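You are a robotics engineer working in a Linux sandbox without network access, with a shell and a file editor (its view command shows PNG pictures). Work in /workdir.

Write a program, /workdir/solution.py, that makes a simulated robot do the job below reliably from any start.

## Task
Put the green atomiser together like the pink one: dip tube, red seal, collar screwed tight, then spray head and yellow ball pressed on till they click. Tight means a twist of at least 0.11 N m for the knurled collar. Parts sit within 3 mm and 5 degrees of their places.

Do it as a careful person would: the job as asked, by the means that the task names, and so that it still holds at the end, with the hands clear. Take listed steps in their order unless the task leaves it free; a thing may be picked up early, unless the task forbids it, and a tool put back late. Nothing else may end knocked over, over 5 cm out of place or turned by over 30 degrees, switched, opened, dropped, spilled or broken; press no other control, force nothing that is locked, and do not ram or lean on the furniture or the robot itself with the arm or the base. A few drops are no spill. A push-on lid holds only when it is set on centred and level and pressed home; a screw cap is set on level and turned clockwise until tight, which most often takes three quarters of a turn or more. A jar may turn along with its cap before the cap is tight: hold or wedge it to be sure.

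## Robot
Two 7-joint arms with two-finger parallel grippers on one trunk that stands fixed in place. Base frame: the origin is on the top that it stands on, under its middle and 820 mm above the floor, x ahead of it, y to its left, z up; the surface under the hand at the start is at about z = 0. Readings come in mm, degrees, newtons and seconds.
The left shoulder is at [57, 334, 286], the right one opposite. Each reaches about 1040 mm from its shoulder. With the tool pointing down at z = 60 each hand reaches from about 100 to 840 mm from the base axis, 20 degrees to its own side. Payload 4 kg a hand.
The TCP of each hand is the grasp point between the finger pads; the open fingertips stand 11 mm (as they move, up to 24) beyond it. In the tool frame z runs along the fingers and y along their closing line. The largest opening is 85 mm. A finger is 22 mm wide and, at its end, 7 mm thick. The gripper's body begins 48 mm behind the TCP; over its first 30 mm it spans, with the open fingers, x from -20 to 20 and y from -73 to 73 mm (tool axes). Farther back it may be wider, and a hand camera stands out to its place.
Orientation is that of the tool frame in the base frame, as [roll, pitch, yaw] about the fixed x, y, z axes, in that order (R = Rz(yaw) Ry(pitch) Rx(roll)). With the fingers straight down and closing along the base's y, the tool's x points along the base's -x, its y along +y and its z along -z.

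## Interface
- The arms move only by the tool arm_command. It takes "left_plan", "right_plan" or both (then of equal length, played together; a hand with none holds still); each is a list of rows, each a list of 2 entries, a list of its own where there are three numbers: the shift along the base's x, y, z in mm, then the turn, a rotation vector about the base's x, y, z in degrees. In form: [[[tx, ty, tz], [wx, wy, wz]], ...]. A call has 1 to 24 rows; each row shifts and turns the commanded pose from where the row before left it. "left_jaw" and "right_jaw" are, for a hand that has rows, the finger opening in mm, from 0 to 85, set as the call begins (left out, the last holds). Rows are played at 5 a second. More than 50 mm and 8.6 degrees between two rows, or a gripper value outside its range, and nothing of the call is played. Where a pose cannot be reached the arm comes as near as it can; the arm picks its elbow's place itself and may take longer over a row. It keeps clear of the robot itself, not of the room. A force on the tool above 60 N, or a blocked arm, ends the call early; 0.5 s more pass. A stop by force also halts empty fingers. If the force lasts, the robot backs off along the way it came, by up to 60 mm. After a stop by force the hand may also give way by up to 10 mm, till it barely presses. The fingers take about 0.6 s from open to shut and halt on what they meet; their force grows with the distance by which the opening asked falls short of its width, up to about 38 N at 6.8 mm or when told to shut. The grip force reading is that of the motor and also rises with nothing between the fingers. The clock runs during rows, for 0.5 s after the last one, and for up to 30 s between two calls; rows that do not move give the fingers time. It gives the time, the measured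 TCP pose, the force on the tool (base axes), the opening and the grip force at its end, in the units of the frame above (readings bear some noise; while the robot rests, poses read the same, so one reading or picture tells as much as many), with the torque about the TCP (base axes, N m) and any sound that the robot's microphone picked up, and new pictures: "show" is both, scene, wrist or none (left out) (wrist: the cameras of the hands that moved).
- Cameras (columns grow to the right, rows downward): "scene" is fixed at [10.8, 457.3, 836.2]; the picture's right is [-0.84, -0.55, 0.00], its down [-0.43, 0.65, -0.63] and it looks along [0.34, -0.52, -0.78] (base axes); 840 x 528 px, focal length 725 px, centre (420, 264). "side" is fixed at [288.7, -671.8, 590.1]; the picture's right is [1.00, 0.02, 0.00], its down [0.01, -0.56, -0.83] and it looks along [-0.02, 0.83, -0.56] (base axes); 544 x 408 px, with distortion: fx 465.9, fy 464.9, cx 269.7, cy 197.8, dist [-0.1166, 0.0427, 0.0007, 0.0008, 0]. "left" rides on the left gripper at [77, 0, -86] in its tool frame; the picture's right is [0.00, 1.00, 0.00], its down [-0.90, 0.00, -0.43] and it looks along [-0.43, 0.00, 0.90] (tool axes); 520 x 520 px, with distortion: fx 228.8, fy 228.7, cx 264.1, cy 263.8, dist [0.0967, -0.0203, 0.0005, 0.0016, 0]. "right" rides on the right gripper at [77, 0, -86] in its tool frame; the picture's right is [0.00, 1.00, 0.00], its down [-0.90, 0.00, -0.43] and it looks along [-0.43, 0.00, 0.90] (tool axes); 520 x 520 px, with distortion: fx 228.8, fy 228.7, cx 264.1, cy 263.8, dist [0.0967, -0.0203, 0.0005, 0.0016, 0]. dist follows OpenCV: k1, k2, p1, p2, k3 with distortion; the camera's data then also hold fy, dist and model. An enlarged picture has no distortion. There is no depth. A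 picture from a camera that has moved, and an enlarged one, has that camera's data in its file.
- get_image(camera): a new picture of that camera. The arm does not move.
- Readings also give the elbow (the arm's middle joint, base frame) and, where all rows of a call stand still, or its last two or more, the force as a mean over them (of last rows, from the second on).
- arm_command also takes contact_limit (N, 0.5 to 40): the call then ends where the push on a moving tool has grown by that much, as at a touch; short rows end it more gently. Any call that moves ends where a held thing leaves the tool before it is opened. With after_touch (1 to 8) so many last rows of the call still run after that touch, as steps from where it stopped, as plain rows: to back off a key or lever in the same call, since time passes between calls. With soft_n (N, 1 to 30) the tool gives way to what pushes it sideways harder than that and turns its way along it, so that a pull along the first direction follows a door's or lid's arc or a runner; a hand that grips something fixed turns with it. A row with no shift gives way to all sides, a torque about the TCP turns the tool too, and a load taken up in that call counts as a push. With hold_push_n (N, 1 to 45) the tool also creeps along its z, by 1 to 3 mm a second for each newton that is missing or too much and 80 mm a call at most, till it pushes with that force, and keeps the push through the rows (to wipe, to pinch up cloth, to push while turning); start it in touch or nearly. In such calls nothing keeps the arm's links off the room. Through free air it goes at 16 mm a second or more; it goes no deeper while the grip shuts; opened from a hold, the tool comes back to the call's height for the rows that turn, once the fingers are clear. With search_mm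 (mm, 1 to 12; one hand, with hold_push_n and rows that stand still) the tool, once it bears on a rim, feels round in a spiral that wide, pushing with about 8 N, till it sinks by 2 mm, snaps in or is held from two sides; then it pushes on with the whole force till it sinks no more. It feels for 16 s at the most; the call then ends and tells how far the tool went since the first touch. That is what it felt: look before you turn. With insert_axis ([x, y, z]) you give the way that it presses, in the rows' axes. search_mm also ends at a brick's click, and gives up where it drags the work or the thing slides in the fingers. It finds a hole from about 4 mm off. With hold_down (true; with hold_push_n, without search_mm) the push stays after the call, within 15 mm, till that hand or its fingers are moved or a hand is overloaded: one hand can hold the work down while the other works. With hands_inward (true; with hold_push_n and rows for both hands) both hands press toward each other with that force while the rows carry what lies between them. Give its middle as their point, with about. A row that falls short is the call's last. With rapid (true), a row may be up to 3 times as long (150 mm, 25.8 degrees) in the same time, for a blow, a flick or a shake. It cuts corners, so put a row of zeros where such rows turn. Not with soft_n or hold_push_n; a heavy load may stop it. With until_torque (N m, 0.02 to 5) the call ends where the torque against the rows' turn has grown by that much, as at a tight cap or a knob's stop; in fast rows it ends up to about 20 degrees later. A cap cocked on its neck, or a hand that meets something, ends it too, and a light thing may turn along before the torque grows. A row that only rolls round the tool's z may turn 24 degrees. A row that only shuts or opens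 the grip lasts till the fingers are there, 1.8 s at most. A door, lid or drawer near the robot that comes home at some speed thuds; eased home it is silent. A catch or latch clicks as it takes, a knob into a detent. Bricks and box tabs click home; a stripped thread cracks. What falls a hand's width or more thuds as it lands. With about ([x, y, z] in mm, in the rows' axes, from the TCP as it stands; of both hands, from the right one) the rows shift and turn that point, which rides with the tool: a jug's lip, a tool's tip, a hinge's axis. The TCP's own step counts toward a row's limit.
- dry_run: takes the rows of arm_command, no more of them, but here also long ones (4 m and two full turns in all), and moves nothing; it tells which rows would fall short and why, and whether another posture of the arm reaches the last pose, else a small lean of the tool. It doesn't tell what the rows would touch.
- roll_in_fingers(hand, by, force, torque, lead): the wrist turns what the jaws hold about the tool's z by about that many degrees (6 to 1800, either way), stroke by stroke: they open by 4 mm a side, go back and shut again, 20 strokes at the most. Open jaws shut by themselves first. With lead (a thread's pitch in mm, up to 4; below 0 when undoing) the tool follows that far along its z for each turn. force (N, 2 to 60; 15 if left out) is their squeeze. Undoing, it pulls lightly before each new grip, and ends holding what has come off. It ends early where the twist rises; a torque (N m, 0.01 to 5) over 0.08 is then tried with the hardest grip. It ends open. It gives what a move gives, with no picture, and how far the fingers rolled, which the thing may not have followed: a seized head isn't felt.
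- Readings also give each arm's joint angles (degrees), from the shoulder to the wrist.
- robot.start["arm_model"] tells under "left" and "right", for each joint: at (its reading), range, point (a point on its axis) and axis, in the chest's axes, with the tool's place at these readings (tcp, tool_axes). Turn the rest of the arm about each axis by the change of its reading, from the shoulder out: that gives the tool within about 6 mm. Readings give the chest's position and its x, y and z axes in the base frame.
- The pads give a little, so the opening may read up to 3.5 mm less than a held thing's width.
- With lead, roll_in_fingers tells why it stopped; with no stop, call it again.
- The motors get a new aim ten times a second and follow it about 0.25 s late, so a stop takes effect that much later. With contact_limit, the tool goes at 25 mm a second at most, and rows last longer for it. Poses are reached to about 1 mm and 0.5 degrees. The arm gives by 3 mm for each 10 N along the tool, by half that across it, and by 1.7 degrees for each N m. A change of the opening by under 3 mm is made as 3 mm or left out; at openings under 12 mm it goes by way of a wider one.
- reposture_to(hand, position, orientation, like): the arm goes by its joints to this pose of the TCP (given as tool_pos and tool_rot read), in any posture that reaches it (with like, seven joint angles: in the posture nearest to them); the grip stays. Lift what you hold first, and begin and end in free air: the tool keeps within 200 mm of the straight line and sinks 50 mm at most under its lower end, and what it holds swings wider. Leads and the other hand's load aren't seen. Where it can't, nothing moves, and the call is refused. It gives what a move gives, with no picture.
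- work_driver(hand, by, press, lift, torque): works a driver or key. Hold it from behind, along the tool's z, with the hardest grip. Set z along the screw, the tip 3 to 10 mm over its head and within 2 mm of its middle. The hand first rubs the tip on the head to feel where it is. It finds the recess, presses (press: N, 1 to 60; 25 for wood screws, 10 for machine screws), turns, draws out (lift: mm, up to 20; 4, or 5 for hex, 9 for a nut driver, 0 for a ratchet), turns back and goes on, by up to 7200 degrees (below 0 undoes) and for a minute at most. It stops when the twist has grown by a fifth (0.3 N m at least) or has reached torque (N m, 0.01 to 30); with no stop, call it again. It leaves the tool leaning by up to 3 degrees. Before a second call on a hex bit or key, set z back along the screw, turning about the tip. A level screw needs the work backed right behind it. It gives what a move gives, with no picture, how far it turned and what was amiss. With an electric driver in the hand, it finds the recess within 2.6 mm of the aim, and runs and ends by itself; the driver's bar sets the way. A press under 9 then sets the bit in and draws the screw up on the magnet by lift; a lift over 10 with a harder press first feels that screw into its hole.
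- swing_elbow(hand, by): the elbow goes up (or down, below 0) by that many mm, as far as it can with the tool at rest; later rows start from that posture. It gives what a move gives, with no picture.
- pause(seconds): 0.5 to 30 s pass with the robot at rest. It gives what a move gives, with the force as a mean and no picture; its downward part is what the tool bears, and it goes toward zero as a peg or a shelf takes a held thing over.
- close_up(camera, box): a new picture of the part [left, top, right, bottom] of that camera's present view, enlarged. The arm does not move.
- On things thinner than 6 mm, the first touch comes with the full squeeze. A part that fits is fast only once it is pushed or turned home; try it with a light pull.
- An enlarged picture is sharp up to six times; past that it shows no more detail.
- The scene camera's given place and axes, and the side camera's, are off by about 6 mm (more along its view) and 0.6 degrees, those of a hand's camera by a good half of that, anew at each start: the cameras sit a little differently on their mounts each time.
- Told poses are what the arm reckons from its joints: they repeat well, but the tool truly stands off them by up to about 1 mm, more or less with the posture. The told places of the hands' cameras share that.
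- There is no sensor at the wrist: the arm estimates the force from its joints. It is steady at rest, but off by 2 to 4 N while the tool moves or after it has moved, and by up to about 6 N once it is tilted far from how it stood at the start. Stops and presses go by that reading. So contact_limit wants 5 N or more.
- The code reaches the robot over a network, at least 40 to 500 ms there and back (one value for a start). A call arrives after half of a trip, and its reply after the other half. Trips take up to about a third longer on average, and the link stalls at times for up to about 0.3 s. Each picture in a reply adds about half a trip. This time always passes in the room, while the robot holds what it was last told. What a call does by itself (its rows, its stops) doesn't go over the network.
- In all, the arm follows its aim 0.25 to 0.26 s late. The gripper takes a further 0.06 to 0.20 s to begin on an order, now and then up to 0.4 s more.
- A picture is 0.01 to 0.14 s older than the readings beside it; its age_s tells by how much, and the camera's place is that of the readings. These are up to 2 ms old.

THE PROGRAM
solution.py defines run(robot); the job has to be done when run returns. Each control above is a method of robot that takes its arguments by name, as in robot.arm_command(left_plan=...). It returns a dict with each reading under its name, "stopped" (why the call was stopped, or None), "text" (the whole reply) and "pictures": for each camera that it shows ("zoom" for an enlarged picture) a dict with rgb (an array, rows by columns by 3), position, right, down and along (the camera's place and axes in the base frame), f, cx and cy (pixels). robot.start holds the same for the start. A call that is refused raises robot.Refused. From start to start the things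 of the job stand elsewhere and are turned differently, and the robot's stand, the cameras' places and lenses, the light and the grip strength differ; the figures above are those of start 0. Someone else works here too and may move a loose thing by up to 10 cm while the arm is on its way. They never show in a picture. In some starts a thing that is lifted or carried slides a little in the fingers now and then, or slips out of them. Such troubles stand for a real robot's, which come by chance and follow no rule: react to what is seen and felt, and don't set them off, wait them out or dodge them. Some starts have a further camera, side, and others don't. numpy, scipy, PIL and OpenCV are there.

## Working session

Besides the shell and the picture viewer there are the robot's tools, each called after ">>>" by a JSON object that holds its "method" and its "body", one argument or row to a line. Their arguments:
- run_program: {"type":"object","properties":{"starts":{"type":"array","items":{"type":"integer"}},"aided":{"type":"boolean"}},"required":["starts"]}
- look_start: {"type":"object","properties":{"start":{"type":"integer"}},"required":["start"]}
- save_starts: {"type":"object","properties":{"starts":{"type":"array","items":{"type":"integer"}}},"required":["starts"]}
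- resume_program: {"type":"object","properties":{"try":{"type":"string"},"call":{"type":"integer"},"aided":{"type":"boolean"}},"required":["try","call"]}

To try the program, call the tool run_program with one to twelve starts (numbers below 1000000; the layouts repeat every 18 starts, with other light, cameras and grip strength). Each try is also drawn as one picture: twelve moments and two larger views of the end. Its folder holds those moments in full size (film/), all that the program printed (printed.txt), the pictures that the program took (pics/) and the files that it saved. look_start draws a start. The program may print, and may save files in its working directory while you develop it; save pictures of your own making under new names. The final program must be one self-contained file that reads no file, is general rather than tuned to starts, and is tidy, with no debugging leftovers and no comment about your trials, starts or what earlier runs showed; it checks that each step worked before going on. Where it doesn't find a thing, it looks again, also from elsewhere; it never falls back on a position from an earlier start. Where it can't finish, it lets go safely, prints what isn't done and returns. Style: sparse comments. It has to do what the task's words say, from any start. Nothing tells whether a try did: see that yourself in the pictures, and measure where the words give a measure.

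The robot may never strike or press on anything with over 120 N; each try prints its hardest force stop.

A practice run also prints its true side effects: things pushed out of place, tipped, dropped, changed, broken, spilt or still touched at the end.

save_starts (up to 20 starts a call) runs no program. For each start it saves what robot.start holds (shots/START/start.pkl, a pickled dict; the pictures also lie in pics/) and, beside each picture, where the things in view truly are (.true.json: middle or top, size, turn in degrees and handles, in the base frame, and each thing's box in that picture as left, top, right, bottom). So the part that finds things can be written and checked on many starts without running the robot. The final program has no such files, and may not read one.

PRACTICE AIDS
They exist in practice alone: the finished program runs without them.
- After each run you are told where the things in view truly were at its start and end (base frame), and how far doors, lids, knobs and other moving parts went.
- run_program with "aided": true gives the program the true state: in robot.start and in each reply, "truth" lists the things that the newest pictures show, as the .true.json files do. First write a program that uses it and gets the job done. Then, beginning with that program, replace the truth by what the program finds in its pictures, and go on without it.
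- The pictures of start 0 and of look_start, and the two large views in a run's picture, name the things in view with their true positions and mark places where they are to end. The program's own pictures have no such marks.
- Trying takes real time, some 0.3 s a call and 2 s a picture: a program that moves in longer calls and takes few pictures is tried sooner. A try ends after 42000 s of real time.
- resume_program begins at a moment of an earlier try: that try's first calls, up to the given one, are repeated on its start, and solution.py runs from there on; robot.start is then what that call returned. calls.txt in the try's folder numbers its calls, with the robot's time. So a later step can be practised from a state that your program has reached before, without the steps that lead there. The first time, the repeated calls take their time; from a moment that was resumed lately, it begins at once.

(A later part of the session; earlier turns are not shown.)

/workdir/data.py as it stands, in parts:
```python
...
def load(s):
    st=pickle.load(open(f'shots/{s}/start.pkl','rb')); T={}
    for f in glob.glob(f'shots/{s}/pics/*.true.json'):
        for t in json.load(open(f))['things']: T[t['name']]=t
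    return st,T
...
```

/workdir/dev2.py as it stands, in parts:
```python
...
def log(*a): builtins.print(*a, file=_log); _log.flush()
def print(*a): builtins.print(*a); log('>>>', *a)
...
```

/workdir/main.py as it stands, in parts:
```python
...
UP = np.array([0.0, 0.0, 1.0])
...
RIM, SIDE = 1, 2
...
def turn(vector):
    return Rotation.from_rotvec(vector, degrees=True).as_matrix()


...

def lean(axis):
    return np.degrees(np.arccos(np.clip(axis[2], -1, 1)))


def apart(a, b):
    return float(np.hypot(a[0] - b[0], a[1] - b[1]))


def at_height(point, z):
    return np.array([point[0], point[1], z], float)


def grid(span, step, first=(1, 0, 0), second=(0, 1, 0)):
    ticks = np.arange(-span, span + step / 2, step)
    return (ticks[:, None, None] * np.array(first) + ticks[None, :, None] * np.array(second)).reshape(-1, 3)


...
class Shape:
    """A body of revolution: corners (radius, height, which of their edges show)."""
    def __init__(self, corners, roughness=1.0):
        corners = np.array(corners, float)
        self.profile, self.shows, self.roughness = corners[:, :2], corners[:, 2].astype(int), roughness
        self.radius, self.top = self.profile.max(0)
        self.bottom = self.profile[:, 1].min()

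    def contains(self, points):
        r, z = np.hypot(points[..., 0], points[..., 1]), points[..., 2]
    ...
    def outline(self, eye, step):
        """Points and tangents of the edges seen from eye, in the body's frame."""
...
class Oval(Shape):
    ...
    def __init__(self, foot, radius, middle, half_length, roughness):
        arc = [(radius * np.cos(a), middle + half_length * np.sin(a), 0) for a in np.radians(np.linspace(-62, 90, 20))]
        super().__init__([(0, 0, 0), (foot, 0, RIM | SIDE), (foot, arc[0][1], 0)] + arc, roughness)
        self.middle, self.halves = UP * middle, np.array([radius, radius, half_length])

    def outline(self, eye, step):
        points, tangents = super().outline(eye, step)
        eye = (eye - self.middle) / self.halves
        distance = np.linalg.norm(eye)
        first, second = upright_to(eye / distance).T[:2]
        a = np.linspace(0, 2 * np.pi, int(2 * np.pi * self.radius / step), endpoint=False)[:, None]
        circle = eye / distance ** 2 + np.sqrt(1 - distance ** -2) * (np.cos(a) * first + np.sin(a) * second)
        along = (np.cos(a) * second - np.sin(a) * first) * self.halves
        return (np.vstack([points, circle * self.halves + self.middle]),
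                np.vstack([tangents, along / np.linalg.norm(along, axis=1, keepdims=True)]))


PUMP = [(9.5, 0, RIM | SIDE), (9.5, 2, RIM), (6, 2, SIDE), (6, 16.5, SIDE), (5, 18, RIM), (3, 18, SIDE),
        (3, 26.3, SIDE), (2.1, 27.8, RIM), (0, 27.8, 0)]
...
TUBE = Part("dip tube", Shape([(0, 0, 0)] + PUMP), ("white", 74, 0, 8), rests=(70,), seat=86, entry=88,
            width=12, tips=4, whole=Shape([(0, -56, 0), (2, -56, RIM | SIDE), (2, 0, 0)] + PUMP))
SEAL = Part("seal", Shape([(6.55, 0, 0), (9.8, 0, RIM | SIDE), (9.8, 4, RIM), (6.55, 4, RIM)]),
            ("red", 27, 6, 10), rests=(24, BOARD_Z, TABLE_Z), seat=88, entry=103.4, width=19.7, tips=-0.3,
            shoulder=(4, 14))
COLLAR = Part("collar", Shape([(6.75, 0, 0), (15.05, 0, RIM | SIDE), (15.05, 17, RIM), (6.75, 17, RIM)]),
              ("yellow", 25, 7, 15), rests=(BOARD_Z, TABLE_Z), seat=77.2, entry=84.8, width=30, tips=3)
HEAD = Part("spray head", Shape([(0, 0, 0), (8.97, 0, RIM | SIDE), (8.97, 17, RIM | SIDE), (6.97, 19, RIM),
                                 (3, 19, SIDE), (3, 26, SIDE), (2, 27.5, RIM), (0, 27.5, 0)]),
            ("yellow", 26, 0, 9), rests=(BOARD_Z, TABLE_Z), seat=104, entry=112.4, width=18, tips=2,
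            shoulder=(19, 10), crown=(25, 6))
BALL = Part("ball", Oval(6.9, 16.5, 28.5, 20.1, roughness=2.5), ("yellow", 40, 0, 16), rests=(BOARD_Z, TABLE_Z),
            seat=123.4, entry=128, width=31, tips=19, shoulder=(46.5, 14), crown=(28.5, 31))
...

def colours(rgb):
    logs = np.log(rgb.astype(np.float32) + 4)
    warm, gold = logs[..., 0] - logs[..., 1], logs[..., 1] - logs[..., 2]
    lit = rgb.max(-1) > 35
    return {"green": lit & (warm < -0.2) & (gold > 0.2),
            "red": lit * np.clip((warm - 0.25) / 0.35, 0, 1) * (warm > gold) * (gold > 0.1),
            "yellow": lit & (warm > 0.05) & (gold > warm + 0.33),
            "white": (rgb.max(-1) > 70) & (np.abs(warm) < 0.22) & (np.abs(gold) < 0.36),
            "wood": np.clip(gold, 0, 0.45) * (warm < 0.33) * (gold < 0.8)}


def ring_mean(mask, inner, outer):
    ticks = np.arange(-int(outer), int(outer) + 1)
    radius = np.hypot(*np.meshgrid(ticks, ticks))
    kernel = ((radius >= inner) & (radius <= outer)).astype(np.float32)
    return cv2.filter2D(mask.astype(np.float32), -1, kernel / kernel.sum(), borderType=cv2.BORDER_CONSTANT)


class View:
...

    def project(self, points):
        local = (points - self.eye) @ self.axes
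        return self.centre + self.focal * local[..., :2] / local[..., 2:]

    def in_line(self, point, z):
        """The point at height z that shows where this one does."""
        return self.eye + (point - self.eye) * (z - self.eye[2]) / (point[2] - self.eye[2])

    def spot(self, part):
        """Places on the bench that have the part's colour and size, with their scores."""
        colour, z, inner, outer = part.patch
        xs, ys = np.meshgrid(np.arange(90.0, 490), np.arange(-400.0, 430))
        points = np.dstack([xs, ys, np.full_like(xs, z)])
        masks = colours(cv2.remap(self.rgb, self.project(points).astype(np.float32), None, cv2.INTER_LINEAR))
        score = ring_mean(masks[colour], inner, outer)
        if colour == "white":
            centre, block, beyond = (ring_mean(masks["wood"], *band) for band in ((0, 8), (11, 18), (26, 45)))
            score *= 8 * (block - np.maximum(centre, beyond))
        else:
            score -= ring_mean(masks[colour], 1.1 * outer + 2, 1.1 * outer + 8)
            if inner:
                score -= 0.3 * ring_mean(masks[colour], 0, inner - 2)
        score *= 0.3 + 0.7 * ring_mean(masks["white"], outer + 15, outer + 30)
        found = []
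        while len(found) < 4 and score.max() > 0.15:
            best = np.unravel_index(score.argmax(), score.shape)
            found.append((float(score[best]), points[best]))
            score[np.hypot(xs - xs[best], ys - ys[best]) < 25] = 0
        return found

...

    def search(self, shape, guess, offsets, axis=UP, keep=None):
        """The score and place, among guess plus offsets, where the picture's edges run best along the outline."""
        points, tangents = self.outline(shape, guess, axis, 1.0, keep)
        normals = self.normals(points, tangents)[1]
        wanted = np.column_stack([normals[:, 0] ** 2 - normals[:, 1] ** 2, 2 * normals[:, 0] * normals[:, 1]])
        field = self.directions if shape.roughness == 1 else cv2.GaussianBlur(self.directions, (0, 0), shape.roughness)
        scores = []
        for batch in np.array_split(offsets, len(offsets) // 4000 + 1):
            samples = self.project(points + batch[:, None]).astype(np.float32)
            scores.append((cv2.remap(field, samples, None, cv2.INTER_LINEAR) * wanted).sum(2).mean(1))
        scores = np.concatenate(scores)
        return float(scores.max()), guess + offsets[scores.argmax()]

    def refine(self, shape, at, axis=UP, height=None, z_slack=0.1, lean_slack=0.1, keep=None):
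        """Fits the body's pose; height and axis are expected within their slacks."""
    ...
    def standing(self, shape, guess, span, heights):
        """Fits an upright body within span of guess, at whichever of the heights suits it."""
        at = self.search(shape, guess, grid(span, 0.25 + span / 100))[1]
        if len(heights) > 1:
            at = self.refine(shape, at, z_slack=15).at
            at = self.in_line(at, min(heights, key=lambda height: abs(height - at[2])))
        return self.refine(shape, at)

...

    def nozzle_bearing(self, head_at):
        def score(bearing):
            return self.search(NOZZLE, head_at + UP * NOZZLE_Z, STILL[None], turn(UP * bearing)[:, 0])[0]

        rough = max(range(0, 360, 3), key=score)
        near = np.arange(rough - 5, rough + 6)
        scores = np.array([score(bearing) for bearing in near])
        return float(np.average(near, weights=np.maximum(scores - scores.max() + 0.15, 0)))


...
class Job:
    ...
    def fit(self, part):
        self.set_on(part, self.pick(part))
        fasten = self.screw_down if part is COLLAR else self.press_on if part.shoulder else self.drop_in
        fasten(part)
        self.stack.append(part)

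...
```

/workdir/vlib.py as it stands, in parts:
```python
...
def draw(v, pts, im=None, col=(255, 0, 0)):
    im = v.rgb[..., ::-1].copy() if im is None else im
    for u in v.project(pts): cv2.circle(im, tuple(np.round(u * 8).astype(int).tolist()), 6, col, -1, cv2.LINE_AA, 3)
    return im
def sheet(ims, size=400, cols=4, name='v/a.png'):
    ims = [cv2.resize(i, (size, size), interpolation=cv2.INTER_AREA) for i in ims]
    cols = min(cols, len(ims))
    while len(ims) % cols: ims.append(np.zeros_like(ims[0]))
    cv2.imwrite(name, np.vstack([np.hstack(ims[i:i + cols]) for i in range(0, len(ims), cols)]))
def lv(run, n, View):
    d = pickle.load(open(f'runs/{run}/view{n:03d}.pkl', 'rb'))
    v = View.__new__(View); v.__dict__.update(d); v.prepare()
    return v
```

View /workdir/v/a.png

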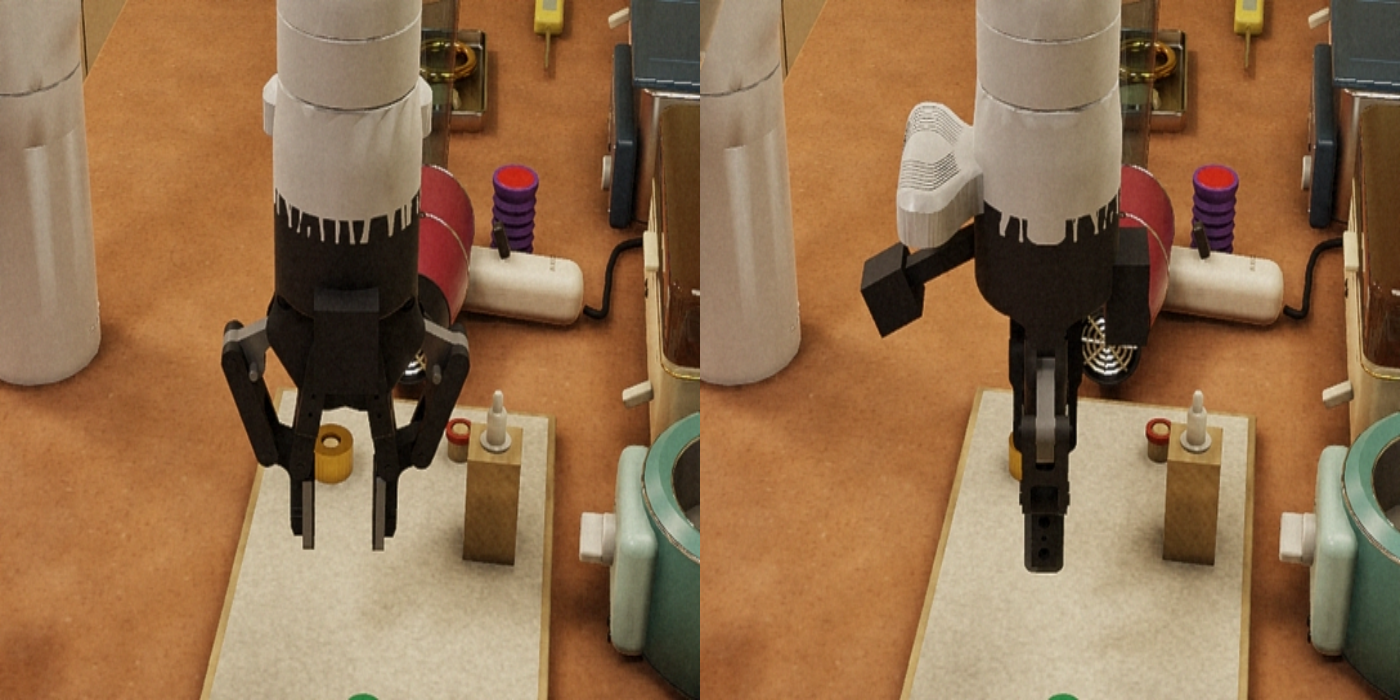

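```bash
cd /workdir && cat vlib.py && cp main.py main_v2.py && python3 - <<'EOF'
import json,cv2,numpy as np,sys
sys.path.insert(0,'/workdir')
from main import *
from vlib import *
ims=[]
for s,n in ((3,'dip tube'),(3,'ball')):
    d=f'runs/025_start{s}'; r=json.load(open(d+'/rec.json'))['parts'][n]
    v=lv(d,r['view'],View); print(v.rgb.shape,v.focal,v.eye)
    c=np.array(r['centre'],float)
    xs,ys=np.meshgrid(np.arange(-50,50,.125),np.arange(-25,25,.125))
    P=np.dstack([xs+c[0],ys+c[1],np.full_like(xs,21.5 if n=='dip tube' else 12)])
    im=cv2.remap(v.rgb,v.project(P).astype(np.float32),None,cv2.INTER_CUBIC)[...,::-1].copy()
    for k in range(0,800,40): im[:8 if k%80 else 16,k]=0
    for k in range(0,400,40): im[k,:8]=0
    ims.append(im)
cv2.imwrite('v/a.png',np.hstack(ims))
EOF
```

```text
import pickle, glob, numpy as np, cv2
def loadview(run, n, View):
    d = pickle.load(open(glob.glob(f'runs/{run:03d}*')[0] + f'/view{n:03d}.pkl', 'rb'))
    v = View.__new__(View); v.__dict__.update(d)
    v.tones = cv2.GaussianBlur(np.sqrt(v.rgb.astype(np.float32) + 8) * 16, (0, 0), 0.8)
    return v
def draw(v, pts, im=None, col=(255, 0, 0)):
    im = v.rgb[..., ::-1].copy() if im is None else im
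    for u in v.project(pts): cv2.circle(im, tuple(np.round(u * 8).astype(int).tolist()), 6, col, -1, cv2.LINE_AA, 3)
    return im
def sheet(ims, size=400, cols=4, name='v/a.png'):
    ims = [cv2.resize(i, (size, size), interpolation=cv2.INTER_AREA) for i in ims]
    cols = min(cols, len(ims))
    while len(ims) % cols: ims.append(np.zeros_like(ims[0]))
    cv2.imwrite(name, np.vstack([np.hstack(ims[i:i + cols]) for i in range(0, len(ims), cols)]))
def lv(run, n, View):
    d = pickle.load(open(f'runs/{run}/view{n:03d}.pkl', 'rb'))
    v = View.__new__(View); v.__dict__.update(d); v.prepare()
    return vTraceback (most recent call last):
  File "<stdin>", line 8, in <module>
  File "/workdir/vlib.py", line 17, in lv
    d = pickle.load(open(f'runs/{run}/view{n:03d}.pkl', 'rb'))
                    ~~~~^^^^^^^^^^^^^^^^^^^^^^^^^^^^^^^^^^^^^
FileNotFoundError: [Errno 2] No such file or directory: 'runs/runs/025_start3/view027.pkl'
```

View /workdir/v/a.png

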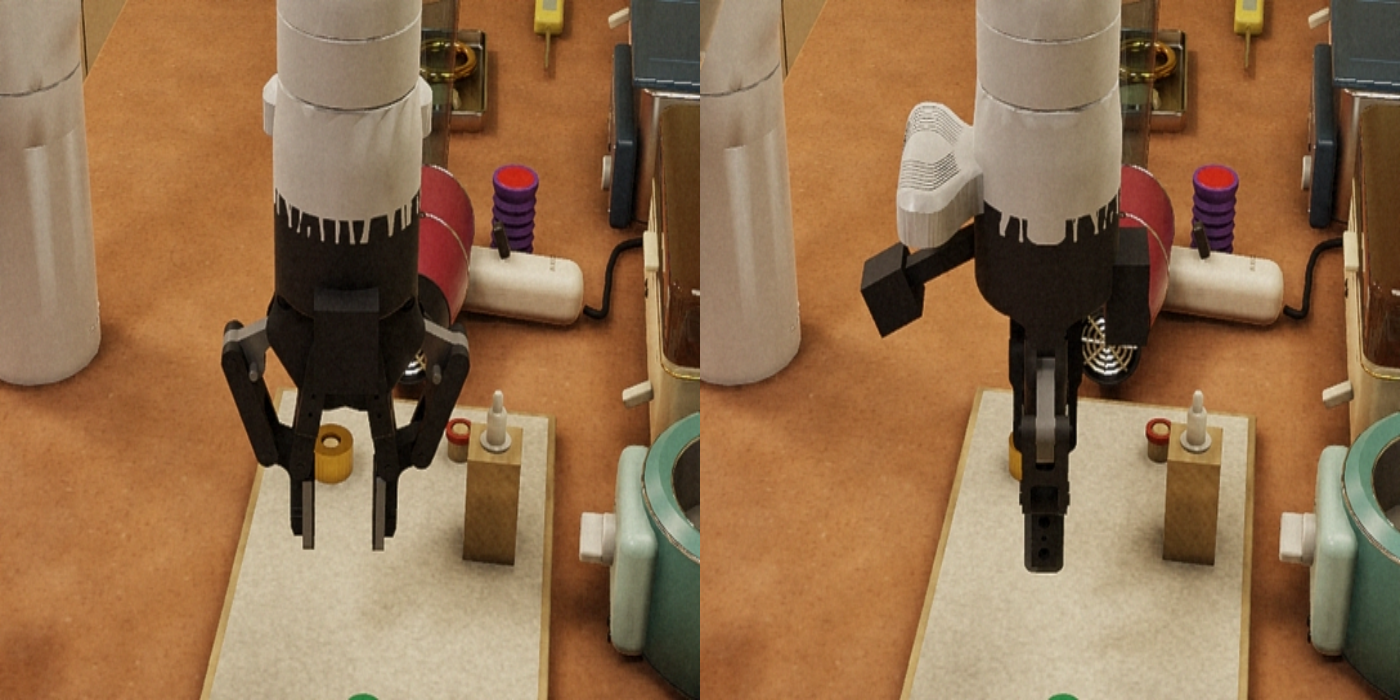

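```bash
cd /workdir && python3 - <<'EOF'
s=open('main.py').read()
s=s.replace('''whole=Shape([(0, -56, 0), (2, -56, RIM | SIDE), (2, 0, 0)] + PUMP))''','''whole=Shape([(0, -56, 0), (2, -56, RIM | SIDE), (2, -10.5, SIDE), (4.5, -5, SIDE), (4.5, 0, 0)] + PUMP))''')
s=s.replace('''    def search(self, shape, guess, offsets, axis=UP, keep=None):''','''    def search(self, shape, guess, offsets, axis=UP, keep=None, field=None):''')
s=s.replace('''        field = self.directions if shape.roughness == 1 else cv2.GaussianBlur(self.directions, (0, 0), shape.roughness)
''','''        field = self.field(shape.roughness) if field is None else field
''')
s=s.replace('''    def project(self, points):''','''    def field(self, blur):
        return self.directions if blur == 1 else cv2.GaussianBlur(self.directions, (0, 0), blur)

    def project(self, points):''')
s=s.replace('''    def nozzle_bearing(self, head_at):''','''    def lying(self, shape, middle, span):
        """Fits a body that has fallen over, its middle within span of the guess."""
        def best(tilts, bearings, offsets, blur):
            field, tries = self.field(blur), []
            for tilt in tilts:
                for bearing in bearings:
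                    axis = direction(tilt, bearing)
                    score, at = self.search(shape, middle - axis * shape.middle, offsets, axis, field=field)
                    tries.append((score, at + axis * shape.middle, tilt, bearing))
            return max(tries, key=lambda entry: entry[0])[1:]

        middle, _, bearing = best((60, 85, 110), range(0, 360, 5), grid(span, 1.5), 5)
        offsets = np.vstack([grid(3, 0.5) + self.in_line(middle, middle[2] + dz) - middle for dz in (-12, -6, 0, 6, 12)])
        middle, tilt, bearing = best(range(40, 140, 7), bearing + np.arange(-6, 7, 1.5), offsets, 2)
        axis = direction(tilt, bearing)
        return self.refine(shape, middle - axis * shape.middle, axis, z_slack=15, lean_slack=8)

    def nozzle_bearing(self, head_at):''')
s=s.replace('''def lean(axis):''','''def direction(tilt, bearing):
    return turn(UP * bearing) @ turn([0, tilt, 0])[:, 2]


def lean(axis):''')
s=s.replace('''        self.bottom = self.profile[:, 1].min()
''','''        self.bottom = self.profile[:, 1].min()
        self.middle = np.average(self.profile[:, 1], weights=self.profile[:, 0] ** 2)
''')
s=s.replace("self.middle, self.halves = UP * middle, np.array([radius, radius, half_length])","self.middle, self.halves = middle, np.array([radius, radius, half_length])")
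s=s.replace("eye = (eye - self.middle) / self.halves","eye = (eye - UP * self.middle) / self.halves").replace("circle * self.halves + self.middle]","circle * self.halves + UP * self.middle]")
open('main.py','w').write(s)
EOF
cat > t_ly.py <<'EOF'
import json,cv2,numpy as np,sys,time
from main import *
from vlib import *
from multiprocessing import Pool
np.set_printoptions(precision=1,suppress=True)
cv2.setNumThreads(1)
def one(a):
    s,p=a; p={'t':TUBE,'h':HEAD,'b':BALL}[p]
    d=f'025_start{s}'; r=json.load(open('runs/'+d+'/rec.json'))['parts'][p.name]
    v=lv(d,r['view'],View); sh=p.whole or p.shape
    c=np.array(r['centre'],float); t=time.time()
    f=v.lying(sh,v.in_line(c,22)+[3,-2,0],21)
    st=v.standing(p.shape,at_height(c,p.rests[0]),25,p.rests)
    print(s,p.name,'true',c,r['tilt'],r['yaw'],'fit',f.at+f.axis*(sh.top+sh.bottom)/2,f'{lean(f.axis):.0f} b{np.degrees(np.arctan2(f.axis[1],f.axis[0])):.0f} sup {f.support:.2f} stand {st.support:.2f} {time.time()-t:.1f}s',flush=True)
    im=draw(v,v.outline(sh,f.at,f.axis,1.2)[0]); u=v.project(f.at+f.axis*(sh.top+sh.bottom)/2).astype(int); h=190 if p is TUBE else 130
    return cv2.getRectSubPix(im,(2*h,2*h),tuple(u.astype(float)))
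with Pool(6) as P: ims=P.map(one,[(s,p) for p in 'thb' for s in (0,1,3,4,6,7)])
sheet(ims,270,6)
EOF
nproc; OMP_NUM_THREADS=1 python3 t_ly.py | sort -k2,2 -k1,1
```

```text
2
0 ball true [145. -98.  14.] 71 100.0 fit [145.8 -98.8   9.8] 71 b53 sup 1.00 stand 0.51 15.6s
1 ball true [ 149. -136.   15.] 71 52.0 fit [ 149.1 -136.1   14.2] 68 b-61 sup 0.96 stand 0.51 15.4s
3 ball true [ 203. -149.   14.] 71 -48.0 fit [ 203.9 -148.2   14.5] 62 b1 sup 0.96 stand 0.51 15.3s
4 ball true [ 162. -178.   14.] 71 21.0 fit [ 161.8 -178.3   14. ] 68 b-28 sup 0.96 stand 0.50 15.3s
6 ball true [178. -85.  21.] 46 -64.0 fit [177.7 -84.8  21.7] 46 b-14 sup 1.00 stand 0.62 15.3s
7 ball true [ 206. -229.   27.] 90 -81.0 fit [ 205.6 -228.    27.4] 88 b-171 sup 0.97 stand 0.66 15.2s
0 dip tube true [320.  97.  19.] 82 -119.0 fit [320.8  96.3  19.9] 86 b149 sup 0.70 stand 0.12 26.5s
1 dip tube true [391. 123.  30.] 133 -98.0 fit [399.5 107.   25.6] 61 b105 sup 0.39 stand 0.24 26.3s
3 dip tube true [300. 110.  25.] 103 -88.0 fit [300.5 110.   25.1] 103 b-175 sup 0.79 stand 0.20 26.5s
4 dip tube true [266. 106.  19.] 82 -83.0 fit [265.9 106.   18.2] 82 b-179 sup 0.78 stand 0.21 26.5s
6 dip tube true [331. 131.  19.] 82 -29.0 fit [330.9 131.3  18.7] 83 b-85 sup 0.81 stand 0.10 26.5s
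7 dip tube true [390. 101.  56.] 0 -102.0 fit [414.8  61.9  23. ] 92 b77 sup 0.45 stand 0.78 26.4s
0 spray head true [ 312. -162.   19.] 90 85.0 fit [ 312.3 -159.3   19.7] 90 b-5 sup 0.83 stand 0.31 17.0s
1 spray head true [351. -89.  19.] 90 69.0 fit [349.7 -92.2  20. ] 90 b-21 sup 0.74 stand 0.33 16.9s
3 spray head true [ 353. -106.   19.] 90 99.0 fit [ 354.  -110.1   20.9] 90 b9 sup 0.89 stand 0.34 16.9s
4 spray head true [ 318. -117.   19.] 90 83.0 fit [ 318.8 -113.6   20. ] 90 b-8 sup 0.86 stand 0.33 16.8s
6 spray head true [341. -92.  19.] 90 -169.0 fit [346.2 -97.7  11.4] 130 b8 sup 0.56 stand 0.28 16.8s
7 spray head true [ 298. -163.   25.] 90 -92.0 fit [ 298.8 -162.5   20.6] 90 b-2 sup 0.88 stand 0.49 16.8s
```

View /workdir/v/a.png

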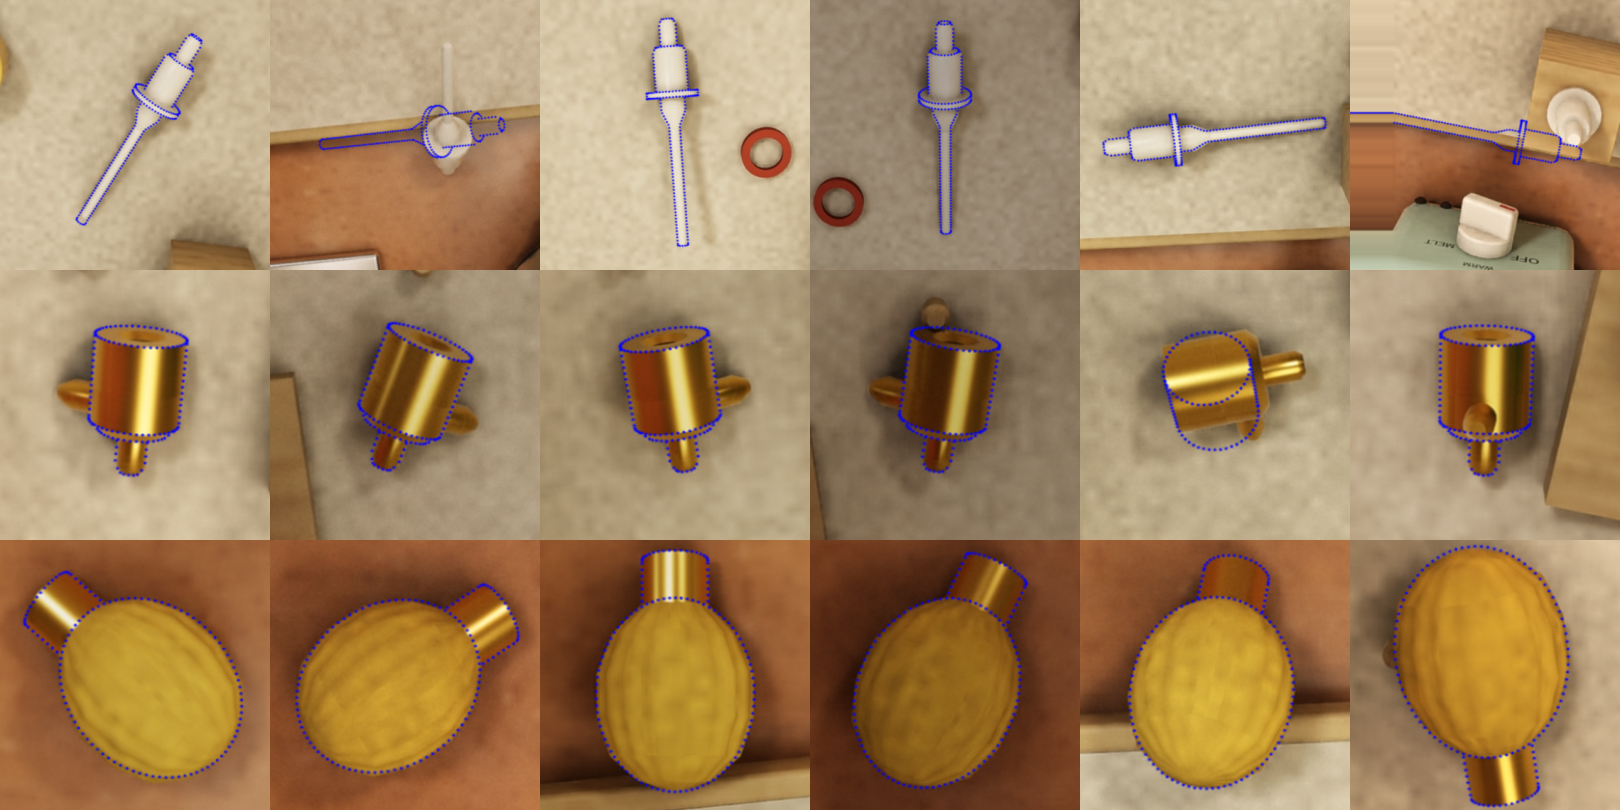

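```bash
cd /workdir && python3 - <<'EOF'
s=open('main.py').read()
a=s.index('    def lying(self'); b=s.index('    def nozzle_bearing')
s=s[:a]+'''    def lying(self, shape, guess, span):
        """Fits a body that has fallen over, its middle within span of the guess."""
        def best(middle, tilts, bearings, offsets, field):
            tries = []
            for tilt in tilts:
                for bearing in bearings:
                    axis = direction(tilt, bearing)
                    score, at = self.search(shape, middle - axis * shape.middle, offsets, axis, field=field)
                    tries.append((score, at + axis * shape.middle, tilt, bearing))
            return max(tries, key=lambda entry: entry[0])

        coarse, fine, fits = self.field(4), self.field(2), []
        sectors = [best(guess, (55, 75, 90, 105, 130), range(first, first + 30, 5), grid(span, 1.3), coarse)
                   for first in range(0, 360, 30)]
        for _, middle, tilt, bearing in sorted(sectors, key=lambda entry: -entry[0])[:4]:
            offsets = np.vstack([grid(2.5, 0.5) + self.in_line(middle, middle[2] + dz) - middle for dz in (-12, 0, 12)])
            _, middle, tilt, bearing = best(middle, tilt + np.arange(-15, 16, 5), bearing + np.arange(-4, 5, 2),
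                                            offsets, fine)
            axis = direction(tilt, bearing)
            fits.append(self.refine(shape, middle - axis * shape.middle, axis, z_slack=15, lean_slack=8))
        return max(fits, key=lambda fit: fit.support)

'''+s[b:]
open('main.py','w').write(s)
EOF
sed -i 's/Pool(6)/Pool(2)/; s/,0\],21)/,0],15)/' t_ly.py; OMP_NUM_THREADS=1 python3 t_ly.py | sort -k2,2 -k1,1
cat > t_sp.py <<'EOF'
import json,cv2,numpy as np,sys,time
from main import *
from vlib import *
ims=[]
for s in (0,1,3,4,6,7):
    d=f'025_start{s}'; r=json.load(open('runs/'+d+'/rec.json'))
    vs=[lv(d,n,View) for n in r['over']]
    for p in (SEAL,COLLAR,HEAD,BALL):
        c=r['parts'][p.name]['centre']
        L=sorted((e for v in vs for e in v.spot(p)),key=lambda e:-e[0])
        print(s,p.name,' '.join(f"{sc:.2f}{'*' if apart(q,c)<20 else ''}" for sc,q in L))
    v=vs[0]
    xs,ys=np.meshgrid(np.arange(90.0,490),np.arange(-100.0,330))
    rgb=cv2.remap(v.rgb,v.project(np.dstack([xs,ys,np.full_like(xs,20)])).astype(np.float32),None,cv2.INTER_LINEAR)
    lg=np.log(rgb.astype(np.float32)+4); gold=(lg[...,0]+lg[...,1])/2-lg[...,2]
    g=np.clip(gold*400,0,255).astype(np.uint8)
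    pale=(cv2.medianBlur(g,41).astype(np.float32)-cv2.GaussianBlur(g,(0,0),1.5))/400
    ims.append(np.vstack([rgb[...,::-1],cv2.cvtColor(np.clip(pale*1500+60,0,255).astype(np.uint8),cv2.COLOR_GRAY2BGR)]))
cv2.imwrite('v/a.png',cv2.resize(np.hstack(ims),None,fx=.7,fy=.7,interpolation=cv2.INTER_AREA))
EOF
python3 t_sp.py
```

```text
0 ball true [145. -98.  14.] 71 100.0 fit [145.9 -98.8   9.5] 72 b52 sup 1.00 stand 0.51 3.7s
1 ball true [ 149. -136.   15.] 71 52.0 fit [ 149.2 -136.1   13.7] 69 b-60 sup 0.97 stand 0.51 4.6s
3 ball true [ 203. -149.   14.] 71 -48.0 fit [ 204.1 -148.2   14. ] 65 b1 sup 0.96 stand 0.51 4.2s
4 ball true [ 162. -178.   14.] 71 21.0 fit [ 161.8 -178.2   13.9] 65 b-28 sup 0.96 stand 0.50 4.3s
6 ball true [178. -85.  21.] 46 -64.0 fit [177.6 -84.8  21.9] 45 b-14 sup 1.00 stand 0.62 4.6s
7 ball true [ 206. -229.   27.] 90 -81.0 fit [ 205.7 -228.    26.9] 89 b-171 sup 0.98 stand 0.66 4.6s
0 dip tube true [320.  97.  19.] 82 -119.0 fit [320.4  96.5  19.9] 84 b149 sup 0.73 stand 0.12 8.1s
1 dip tube true [391. 123.  30.] 133 -98.0 fit [391.9 123.4  28.5] 135 b-1 sup 0.64 stand 0.24 7.4s
3 dip tube true [300. 110.  25.] 103 -88.0 fit [304.1 109.8  17.7] 122 b-176 sup 0.37 stand 0.20 7.3s
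4 dip tube true [266. 106.  19.] 82 -83.0 fit [267.6 106.   14.8] 63 b-178 sup 0.52 stand 0.21 8.0s
6 dip tube true [331. 131.  19.] 82 -29.0 fit [330.7 131.4  19.5] 83 b-85 sup 0.80 stand 0.10 7.7s
7 dip tube true [390. 101.  56.] 0 -102.0 fit [414.2  74.2  32. ] 130 b60 sup 0.48 stand 0.78 7.2s
0 spray head true [ 312. -162.   19.] 90 85.0 fit [ 312.2 -159.3   19.9] 90 b-5 sup 0.83 stand 0.31 4.9s
1 spray head true [351. -89.  19.] 90 69.0 fit [349.7 -92.2  20.4] 90 b-21 sup 0.72 stand 0.33 4.9s
3 spray head true [ 353. -106.   19.] 90 99.0 fit [ 353.9 -110.1   21. ] 90 b9 sup 0.88 stand 0.34 4.9s
4 spray head true [ 318. -117.   19.] 90 83.0 fit [ 318.7 -113.6   20.2] 90 b-8 sup 0.86 stand 0.33 4.7s
6 spray head true [341. -92.  19.] 90 -169.0 fit [337.7 -93.   19.2] 92 b100 sup 0.84 stand 0.28 6.0s
7 spray head true [ 298. -163.   25.] 90 -92.0 fit [ 298.8 -162.5   20.6] 90 b-2 sup 0.87 stand 0.49 4.8s
0 seal 0.67* 0.67* 0.18 0.16 0.15
0 collar 0.87* 0.87* 0.21 0.17 0.17
0 spray head 0.79* 0.57 0.55 0.25 0.23 0.16
0 ball 0.85 0.78 0.30 0.29* 0.21
1 seal 0.65* 0.18
1 collar 0.92* 0.77* 0.23 0.23 0.19 0.19
1 spray head 0.85* 0.66 0.65* 0.41 0.28 0.27 0.17
1 ball 0.82 0.68 0.36 0.35* 0.34 0.27
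3 seal 0.77* 0.66* 0.22
3 collar 0.95* 0.28 0.27 0.18 0.17
3 spray head 0.80* 0.54* 0.41 0.33 0.27 0.24 0.23 0.17
3 ball 0.75 0.46* 0.34 0.32 0.24 0.23
4 seal 0.89* 0.82* 0.19 0.17 0.16 0.15 0.15
4 collar 0.96* 0.21 0.20 0.18
4 spray head 0.88* 0.34 0.26* 0.22 0.18 0.18 0.17 0.16
4 ball 0.66 0.38 0.28* 0.25
6 seal 0.68* 0.17
6 collar 0.95* 0.92* 0.37 0.23 0.23 0.20
6 spray head 0.91* 0.64 0.56* 0.46 0.30 0.29 0.23 0.17
6 ball 0.86 0.72 0.55* 0.39 0.35 0.28
7 seal 0.82* 0.77* 0.23 0.18 0.17 0.17 0.16
7 collar 0.76* 0.61* 0.47 0.25
7 spray head 0.66* 0.59 0.49 0.39 0.37 0.30
7 ball 0.80* 0.67 0.62 0.27 0.18
```

View /workdir/v/a.png

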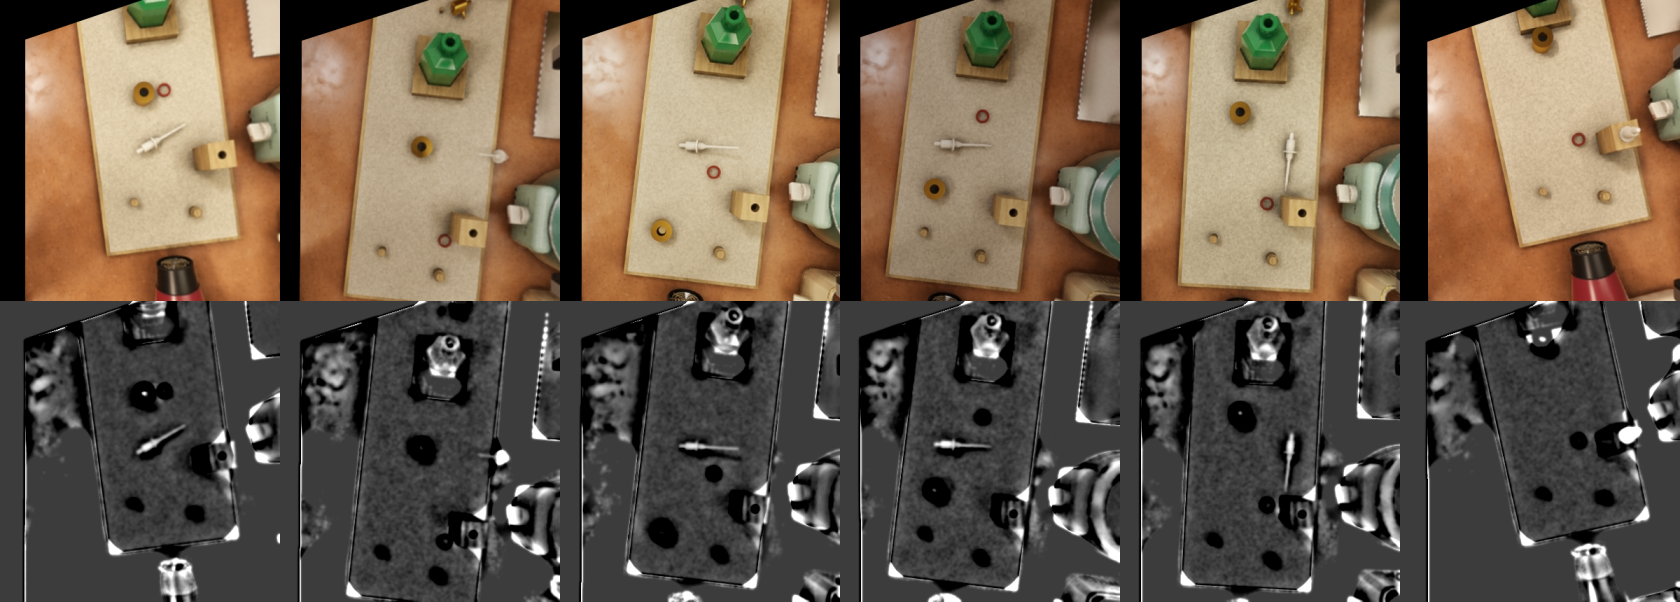

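```bash
cd /workdir && python3 - <<'EOF'
s=open('main.py').read()
s=s.replace('''        for _, middle, tilt, bearing in sorted(sectors, key=lambda entry: -entry[0])[:4]:''','''        for _, middle, _, bearing in sorted(sectors, key=lambda entry: -entry[0])[:4]:''')
s=s.replace('''best(middle, tilt + np.arange(-15, 16, 5), bearing + np.arange(-4, 5, 2),
                                            offsets, fine)''','''best(middle, range(41, 140, 7), bearing + np.arange(-4, 5, 2), offsets, fine)''')
a=s.index('def colours(rgb)'); b=s.index('def ring_mean')
s=s[:a]+'''def colours(rgb):
    logs = np.log(rgb.astype(np.float32) + 4)
    warm, gold = logs[..., 0] - logs[..., 1], logs[..., 1] - logs[..., 2]
    lit = rgb.max(-1) > 35
    white = (rgb.max(-1) > 70) & (np.abs(warm) < 0.22) & (np.abs(gold) < 0.36)
    board = np.median(gold[white]) if white.any() else 0
    return {"green": lit & (warm < -0.2) & (gold > 0.2),
            "pink": lit & (warm > 0.2) & (gold < 0.08),
            "red": lit * np.clip((warm - 0.25) / 0.35, 0, 1) * (warm > gold) * (gold > 0.1),
            "yellow": lit & (warm > 0.05) & (gold > warm + 0.33),
            "white": white,
            "pale": white * np.clip((board - gold - 0.02) / 0.06, 0, 1),
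            "wood": np.clip(gold, 0, 0.45) * (warm < 0.33) * (gold < 0.8)}


'''+s[b:]
s=s.replace('''    def spot(self, part):
        """Places on the bench that have the part's colour and size, with their scores."""
        colour, z, inner, outer = part.patch
        xs, ys = np.meshgrid(np.arange(90.0, 490), np.arange(-400.0, 430))
        points = np.dstack([xs, ys, np.full_like(xs, z)])
        masks = colours(cv2.remap(self.rgb, self.project(points).astype(np.float32), None, cv2.INTER_LINEAR))
        score''','''    def chart(self, z):
        """The bench's points at this height, a millimetre apart, and the colours that show there."""
        xs, ys = np.meshgrid(np.arange(90.0, 490), np.arange(-400.0, 430))
        points = np.dstack([xs, ys, np.full_like(xs, z)])
        return points, colours(cv2.remap(self.rgb, self.project(points).astype(np.float32), None, cv2.INTER_LINEAR))

    def spot(self, colour, z, inner, outer):
        """Places on the bench that have a patch of this colour and size, with their scores."""
        points, masks = self.chart(z)
        score''')
s=s.replace("score[np.hypot(xs - xs[best], ys - ys[best]) < 25] = 0","score[np.linalg.norm(points - points[best], axis=2) < 25] = 0")
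open('main.py','w').write(s)
EOF
OMP_NUM_THREADS=1 python3 t_ly.py | sort -k2,2 -k1,1 | grep tube
cat > t_sp.py <<'EOF'
import json,cv2,numpy as np,sys,time,glob,re
from main import *
from vlib import *
for s in (0,1,3,4,6,7):
    d=f'025_start{s}'; r=json.load(open('runs/'+d+'/rec.json'))
    vs=[lv(d,n,View) for n in r['over']]
    c=r['parts']['dip tube']['centre']
    for patch in (('white',74,0,8),('pale',20,0,6)):
        L=sorted((e for v in vs for e in v.spot(*patch)),key=lambda e:-e[0])
        print(s,patch[0],' '.join(f"{sc:.2f}{'*' if apart(q,c)<25 else '(%d,%d)'%tuple(q[:2])}" for sc,q in L))
for d in sorted(glob.glob('runs/02[35]_*')):
    vs=[lv(d[5:],n,View) for n in (1,2)]
    c=np.array([float(x) for x in re.findall(r'\[([^\]]*)\]',[l for l in open(d+'/log.txt') if 'MOUNT right' in l][-1])[1].split()])
    out=d[5:]
    for patch in (('pink',55,0,28),('white',74,0,8),('pale',20,0,6)):
        L=sorted((e for v in vs for e in v.spot(*patch)),key=lambda e:-e[0])[:2]
        out+=' | '+' '.join(f"{sc:.2f}({q[0]-c[0]:.0f},{q[1]-c[1]:.0f})" for sc,q in L)
    w=[(cv2.distanceTransform(np.pad(cv2.medianBlur(m['white'].astype(np.uint8),5),1),cv2.DIST_L2,5)[1:-1,1:-1],p) for p,m in (v.chart(12) for v in vs)]
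    out+=' | '+' '.join(f'{dd.max():.0f}@({p.reshape(-1,3)[dd.argmax()][0]-c[0]:.0f},{p.reshape(-1,3)[dd.argmax()][1]-c[1]:.0f})' for dd,p in w)
    print(out)
EOF
python3 t_sp.py
```

```text
0 dip tube true [320.  97.  19.] 82 -119.0 fit [320.3  96.8  18.6] 82 b149 sup 0.77 stand 0.12 9.9s
1 dip tube true [391. 123.  30.] 133 -98.0 fit [391.4 123.4  29.5] 134 b-1 sup 0.64 stand 0.24 9.4s
3 dip tube true [300. 110.  25.] 103 -88.0 fit [304.  109.7  16.7] 118 b-176 sup 0.43 stand 0.20 9.8s
4 dip tube true [266. 106.  19.] 82 -83.0 fit [267.4 106.   15.7] 65 b-178 sup 0.53 stand 0.21 10.0s
6 dip tube true [331. 131.  19.] 82 -29.0 fit [330.8 131.4  19.3] 83 b-85 sup 0.81 stand 0.10 9.1s
7 dip tube true [390. 101.  56.] 0 -102.0 fit [417.   72.2  23.4] 127 b62 sup 0.44 stand 0.78 9.9s
0 white 0.65(463,123) 0.57(431,97) 0.54(456,62) 0.41(373,102) 0.38(363,-57) 0.37(281,-194) 0.34(307,-175) 0.32(370,16)
0 pale 0.71(300,112) 0.69* 0.47(457,92) 0.44(453,99) 0.41(144,20) 0.31(134,47) 0.30(445,-125) 0.30(131,-205)
1 white 0.51(407,199) 0.50(434,173) 0.42(429,229) 0.38(351,190) 0.35(378,-98) 0.31(336,-101) 0.28(292,20) 0.27(361,64)
1 pale 0.45(424,199) 0.44* 0.40(464,213) 0.40(462,249) 0.37* 0.29(166,-176) 0.27(404,-141) 0.22(463,30)
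3 white 0.50(464,36) 0.49(438,141) 0.44(274,78) 0.42(432,204) 0.41(407,170) 0.41(329,-196) 0.31(351,-56) 0.30(327,-156)
3 pale 0.71* 0.68(275,107) 0.49(158,23) 0.44(426,178) 0.44(426,185) 0.43(464,184) 0.33(337,122) 0.32(469,180)
4 white 0.48(247,75) 0.36(329,166) 0.33(404,204) 0.33(383,175) 0.31(253,-26) 0.28(271,-5) 0.26(330,-53) 0.25(230,-122)
4 pale 0.70(241,104) 0.62* 0.43(454,201) 0.42(467,152) 0.42(397,172) 0.34(442,188) 0.27(439,20) 0.25*
6 white 0.45(418,144) 0.44* 0.41(324,-122) 0.41(392,172) 0.40(418,204) 0.37(348,13) 0.36(350,-121) 0.34(294,-146)
6 pale 0.74* 0.72* 0.44(407,170) 0.42(475,147) 0.42(445,183) 0.41(409,184) 0.34(450,180) 0.31(438,12)
7 white 1.09* 0.98* 0.62(468,92) 0.50(433,71) 0.46(360,101) 0.45(375,79) 0.43(457,18) 0.33(454,-291)
7 pale 0.45(459,60) 0.40(457,68) 0.37(432,-151) 0.34(139,20) 0.25(475,-347) 0.24(134,-193) 0.24(134,45) 0.21(449,-55)
023_start40 | 0.27(131,-189) 0.22(65,-142) | 1.38(29,227) 0.41(35,199) | 0.45(-163,31) 0.44(150,178) | 90@(-25,129) 69@(9,117)
023_start41 | 0.25(52,-205) 0.17(40,-146) | 1.12(62,213) 0.55(60,-101) | 0.56(184,156) 0.54(163,180) | 91@(-5,131) 71@(29,106)
023_start46 | 0.30(20,422) 0.27(79,-223) | 1.09(70,215) 0.70(154,216) | 0.49(-165,99) 0.49(146,186) | 90@(1,130) 89@(0,133)
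023_start47 | 0.24(107,-180) 0.21(56,-139) | 1.48(38,226) 0.38(45,198) | 0.54(178,181) 0.45(152,177) | 89@(-18,133) 62@(22,112)
023_start48 | 0.23(30,412) 0.21(91,485) | 0.91(75,206) 0.90(74,210) | 0.41(-178,-73) 0.41(145,167) | 89@(0,129) 90@(3,128)
023_start49 | 0.25(121,-182) 0.21(57,-146) | 1.02(28,221) 0.47(113,177) | 0.48(146,176) 0.46(101,201) | 89@(-27,126) 64@(13,108)
023_start50 | 0.26(101,-216) 0.26(-6,417) | 1.17(57,219) 0.57(141,224) | 0.48(132,199) 0.46(133,194) | 89@(-7,130) 88@(-7,130)
023_start52 | 0.18(119,-192) | 1.44(40,222) 0.58(125,172) | 0.48(156,171) 0.47(177,189) | 87@(-16,131) 69@(14,113)
023_start53 | 0.21(71,-236) 0.19(92,482) | 1.03(74,215) 0.70(156,214) | 0.46(148,183) 0.44(146,189) | 89@(2,132) 89@(3,133)
023_start54 | 0.29(43,417) 0.26(72,-228) | 0.89(81,215) 0.75(163,212) | 0.68(-155,111) 0.61(-172,86) | 90@(6,136) 91@(7,134)
023_start55 | 0.25(130,-167) 0.23(57,-141) | 1.26(25,226) 0.52(110,180) | 0.46(165,202) 0.44(102,220) | 88@(-27,131) 59@(12,108)
023_start57 | 0.21(57,-139) 0.21(130,-181) | 0.88(25,228) 0.46(146,77) | 0.59(-165,38) 0.48(103,221) | 89@(-29,133) 73@(5,122)
025_start0 | 0.26(76,-225) 0.26(46,413) | 0.98(85,214) 0.75(86,205) | 0.49(-171,88) 0.45(160,180) | 88@(13,134) 88@(14,131)
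025_start1 | 0.26(139,-168) 0.23(64,-140) | 0.95(34,227) 0.63(119,178) | 0.48(110,208) 0.44(-150,20) | 89@(-20,133) 60@(22,111)
025_start3 | 0.26(131,-194) 0.21(54,-146) | 1.30(23,223) 0.55(112,175) | 0.48(139,213) 0.48(100,220) | 90@(-32,126) 74@(-3,119)
025_start4 | 0.26(126,-191) 0.24(61,-144) | 1.53(24,223) 0.38(24,-16) | 0.44(168,184) 0.43(154,233) | 90@(-29,125) 70@(1,113)
025_start6 | 0.25(108,-192) 0.22(52,-147) | 1.46(42,221) 0.44(127,171) | 0.45(158,167) 0.44(117,207) | 90@(-16,128) 69@(14,113)
025_start7 | 0.25(75,409) 0.24(17,-155) | 1.00(100,205) 1.00(99,198) | 0.43(173,164) 0.39(168,170) | 90@(20,129) 89@(20,130)
```

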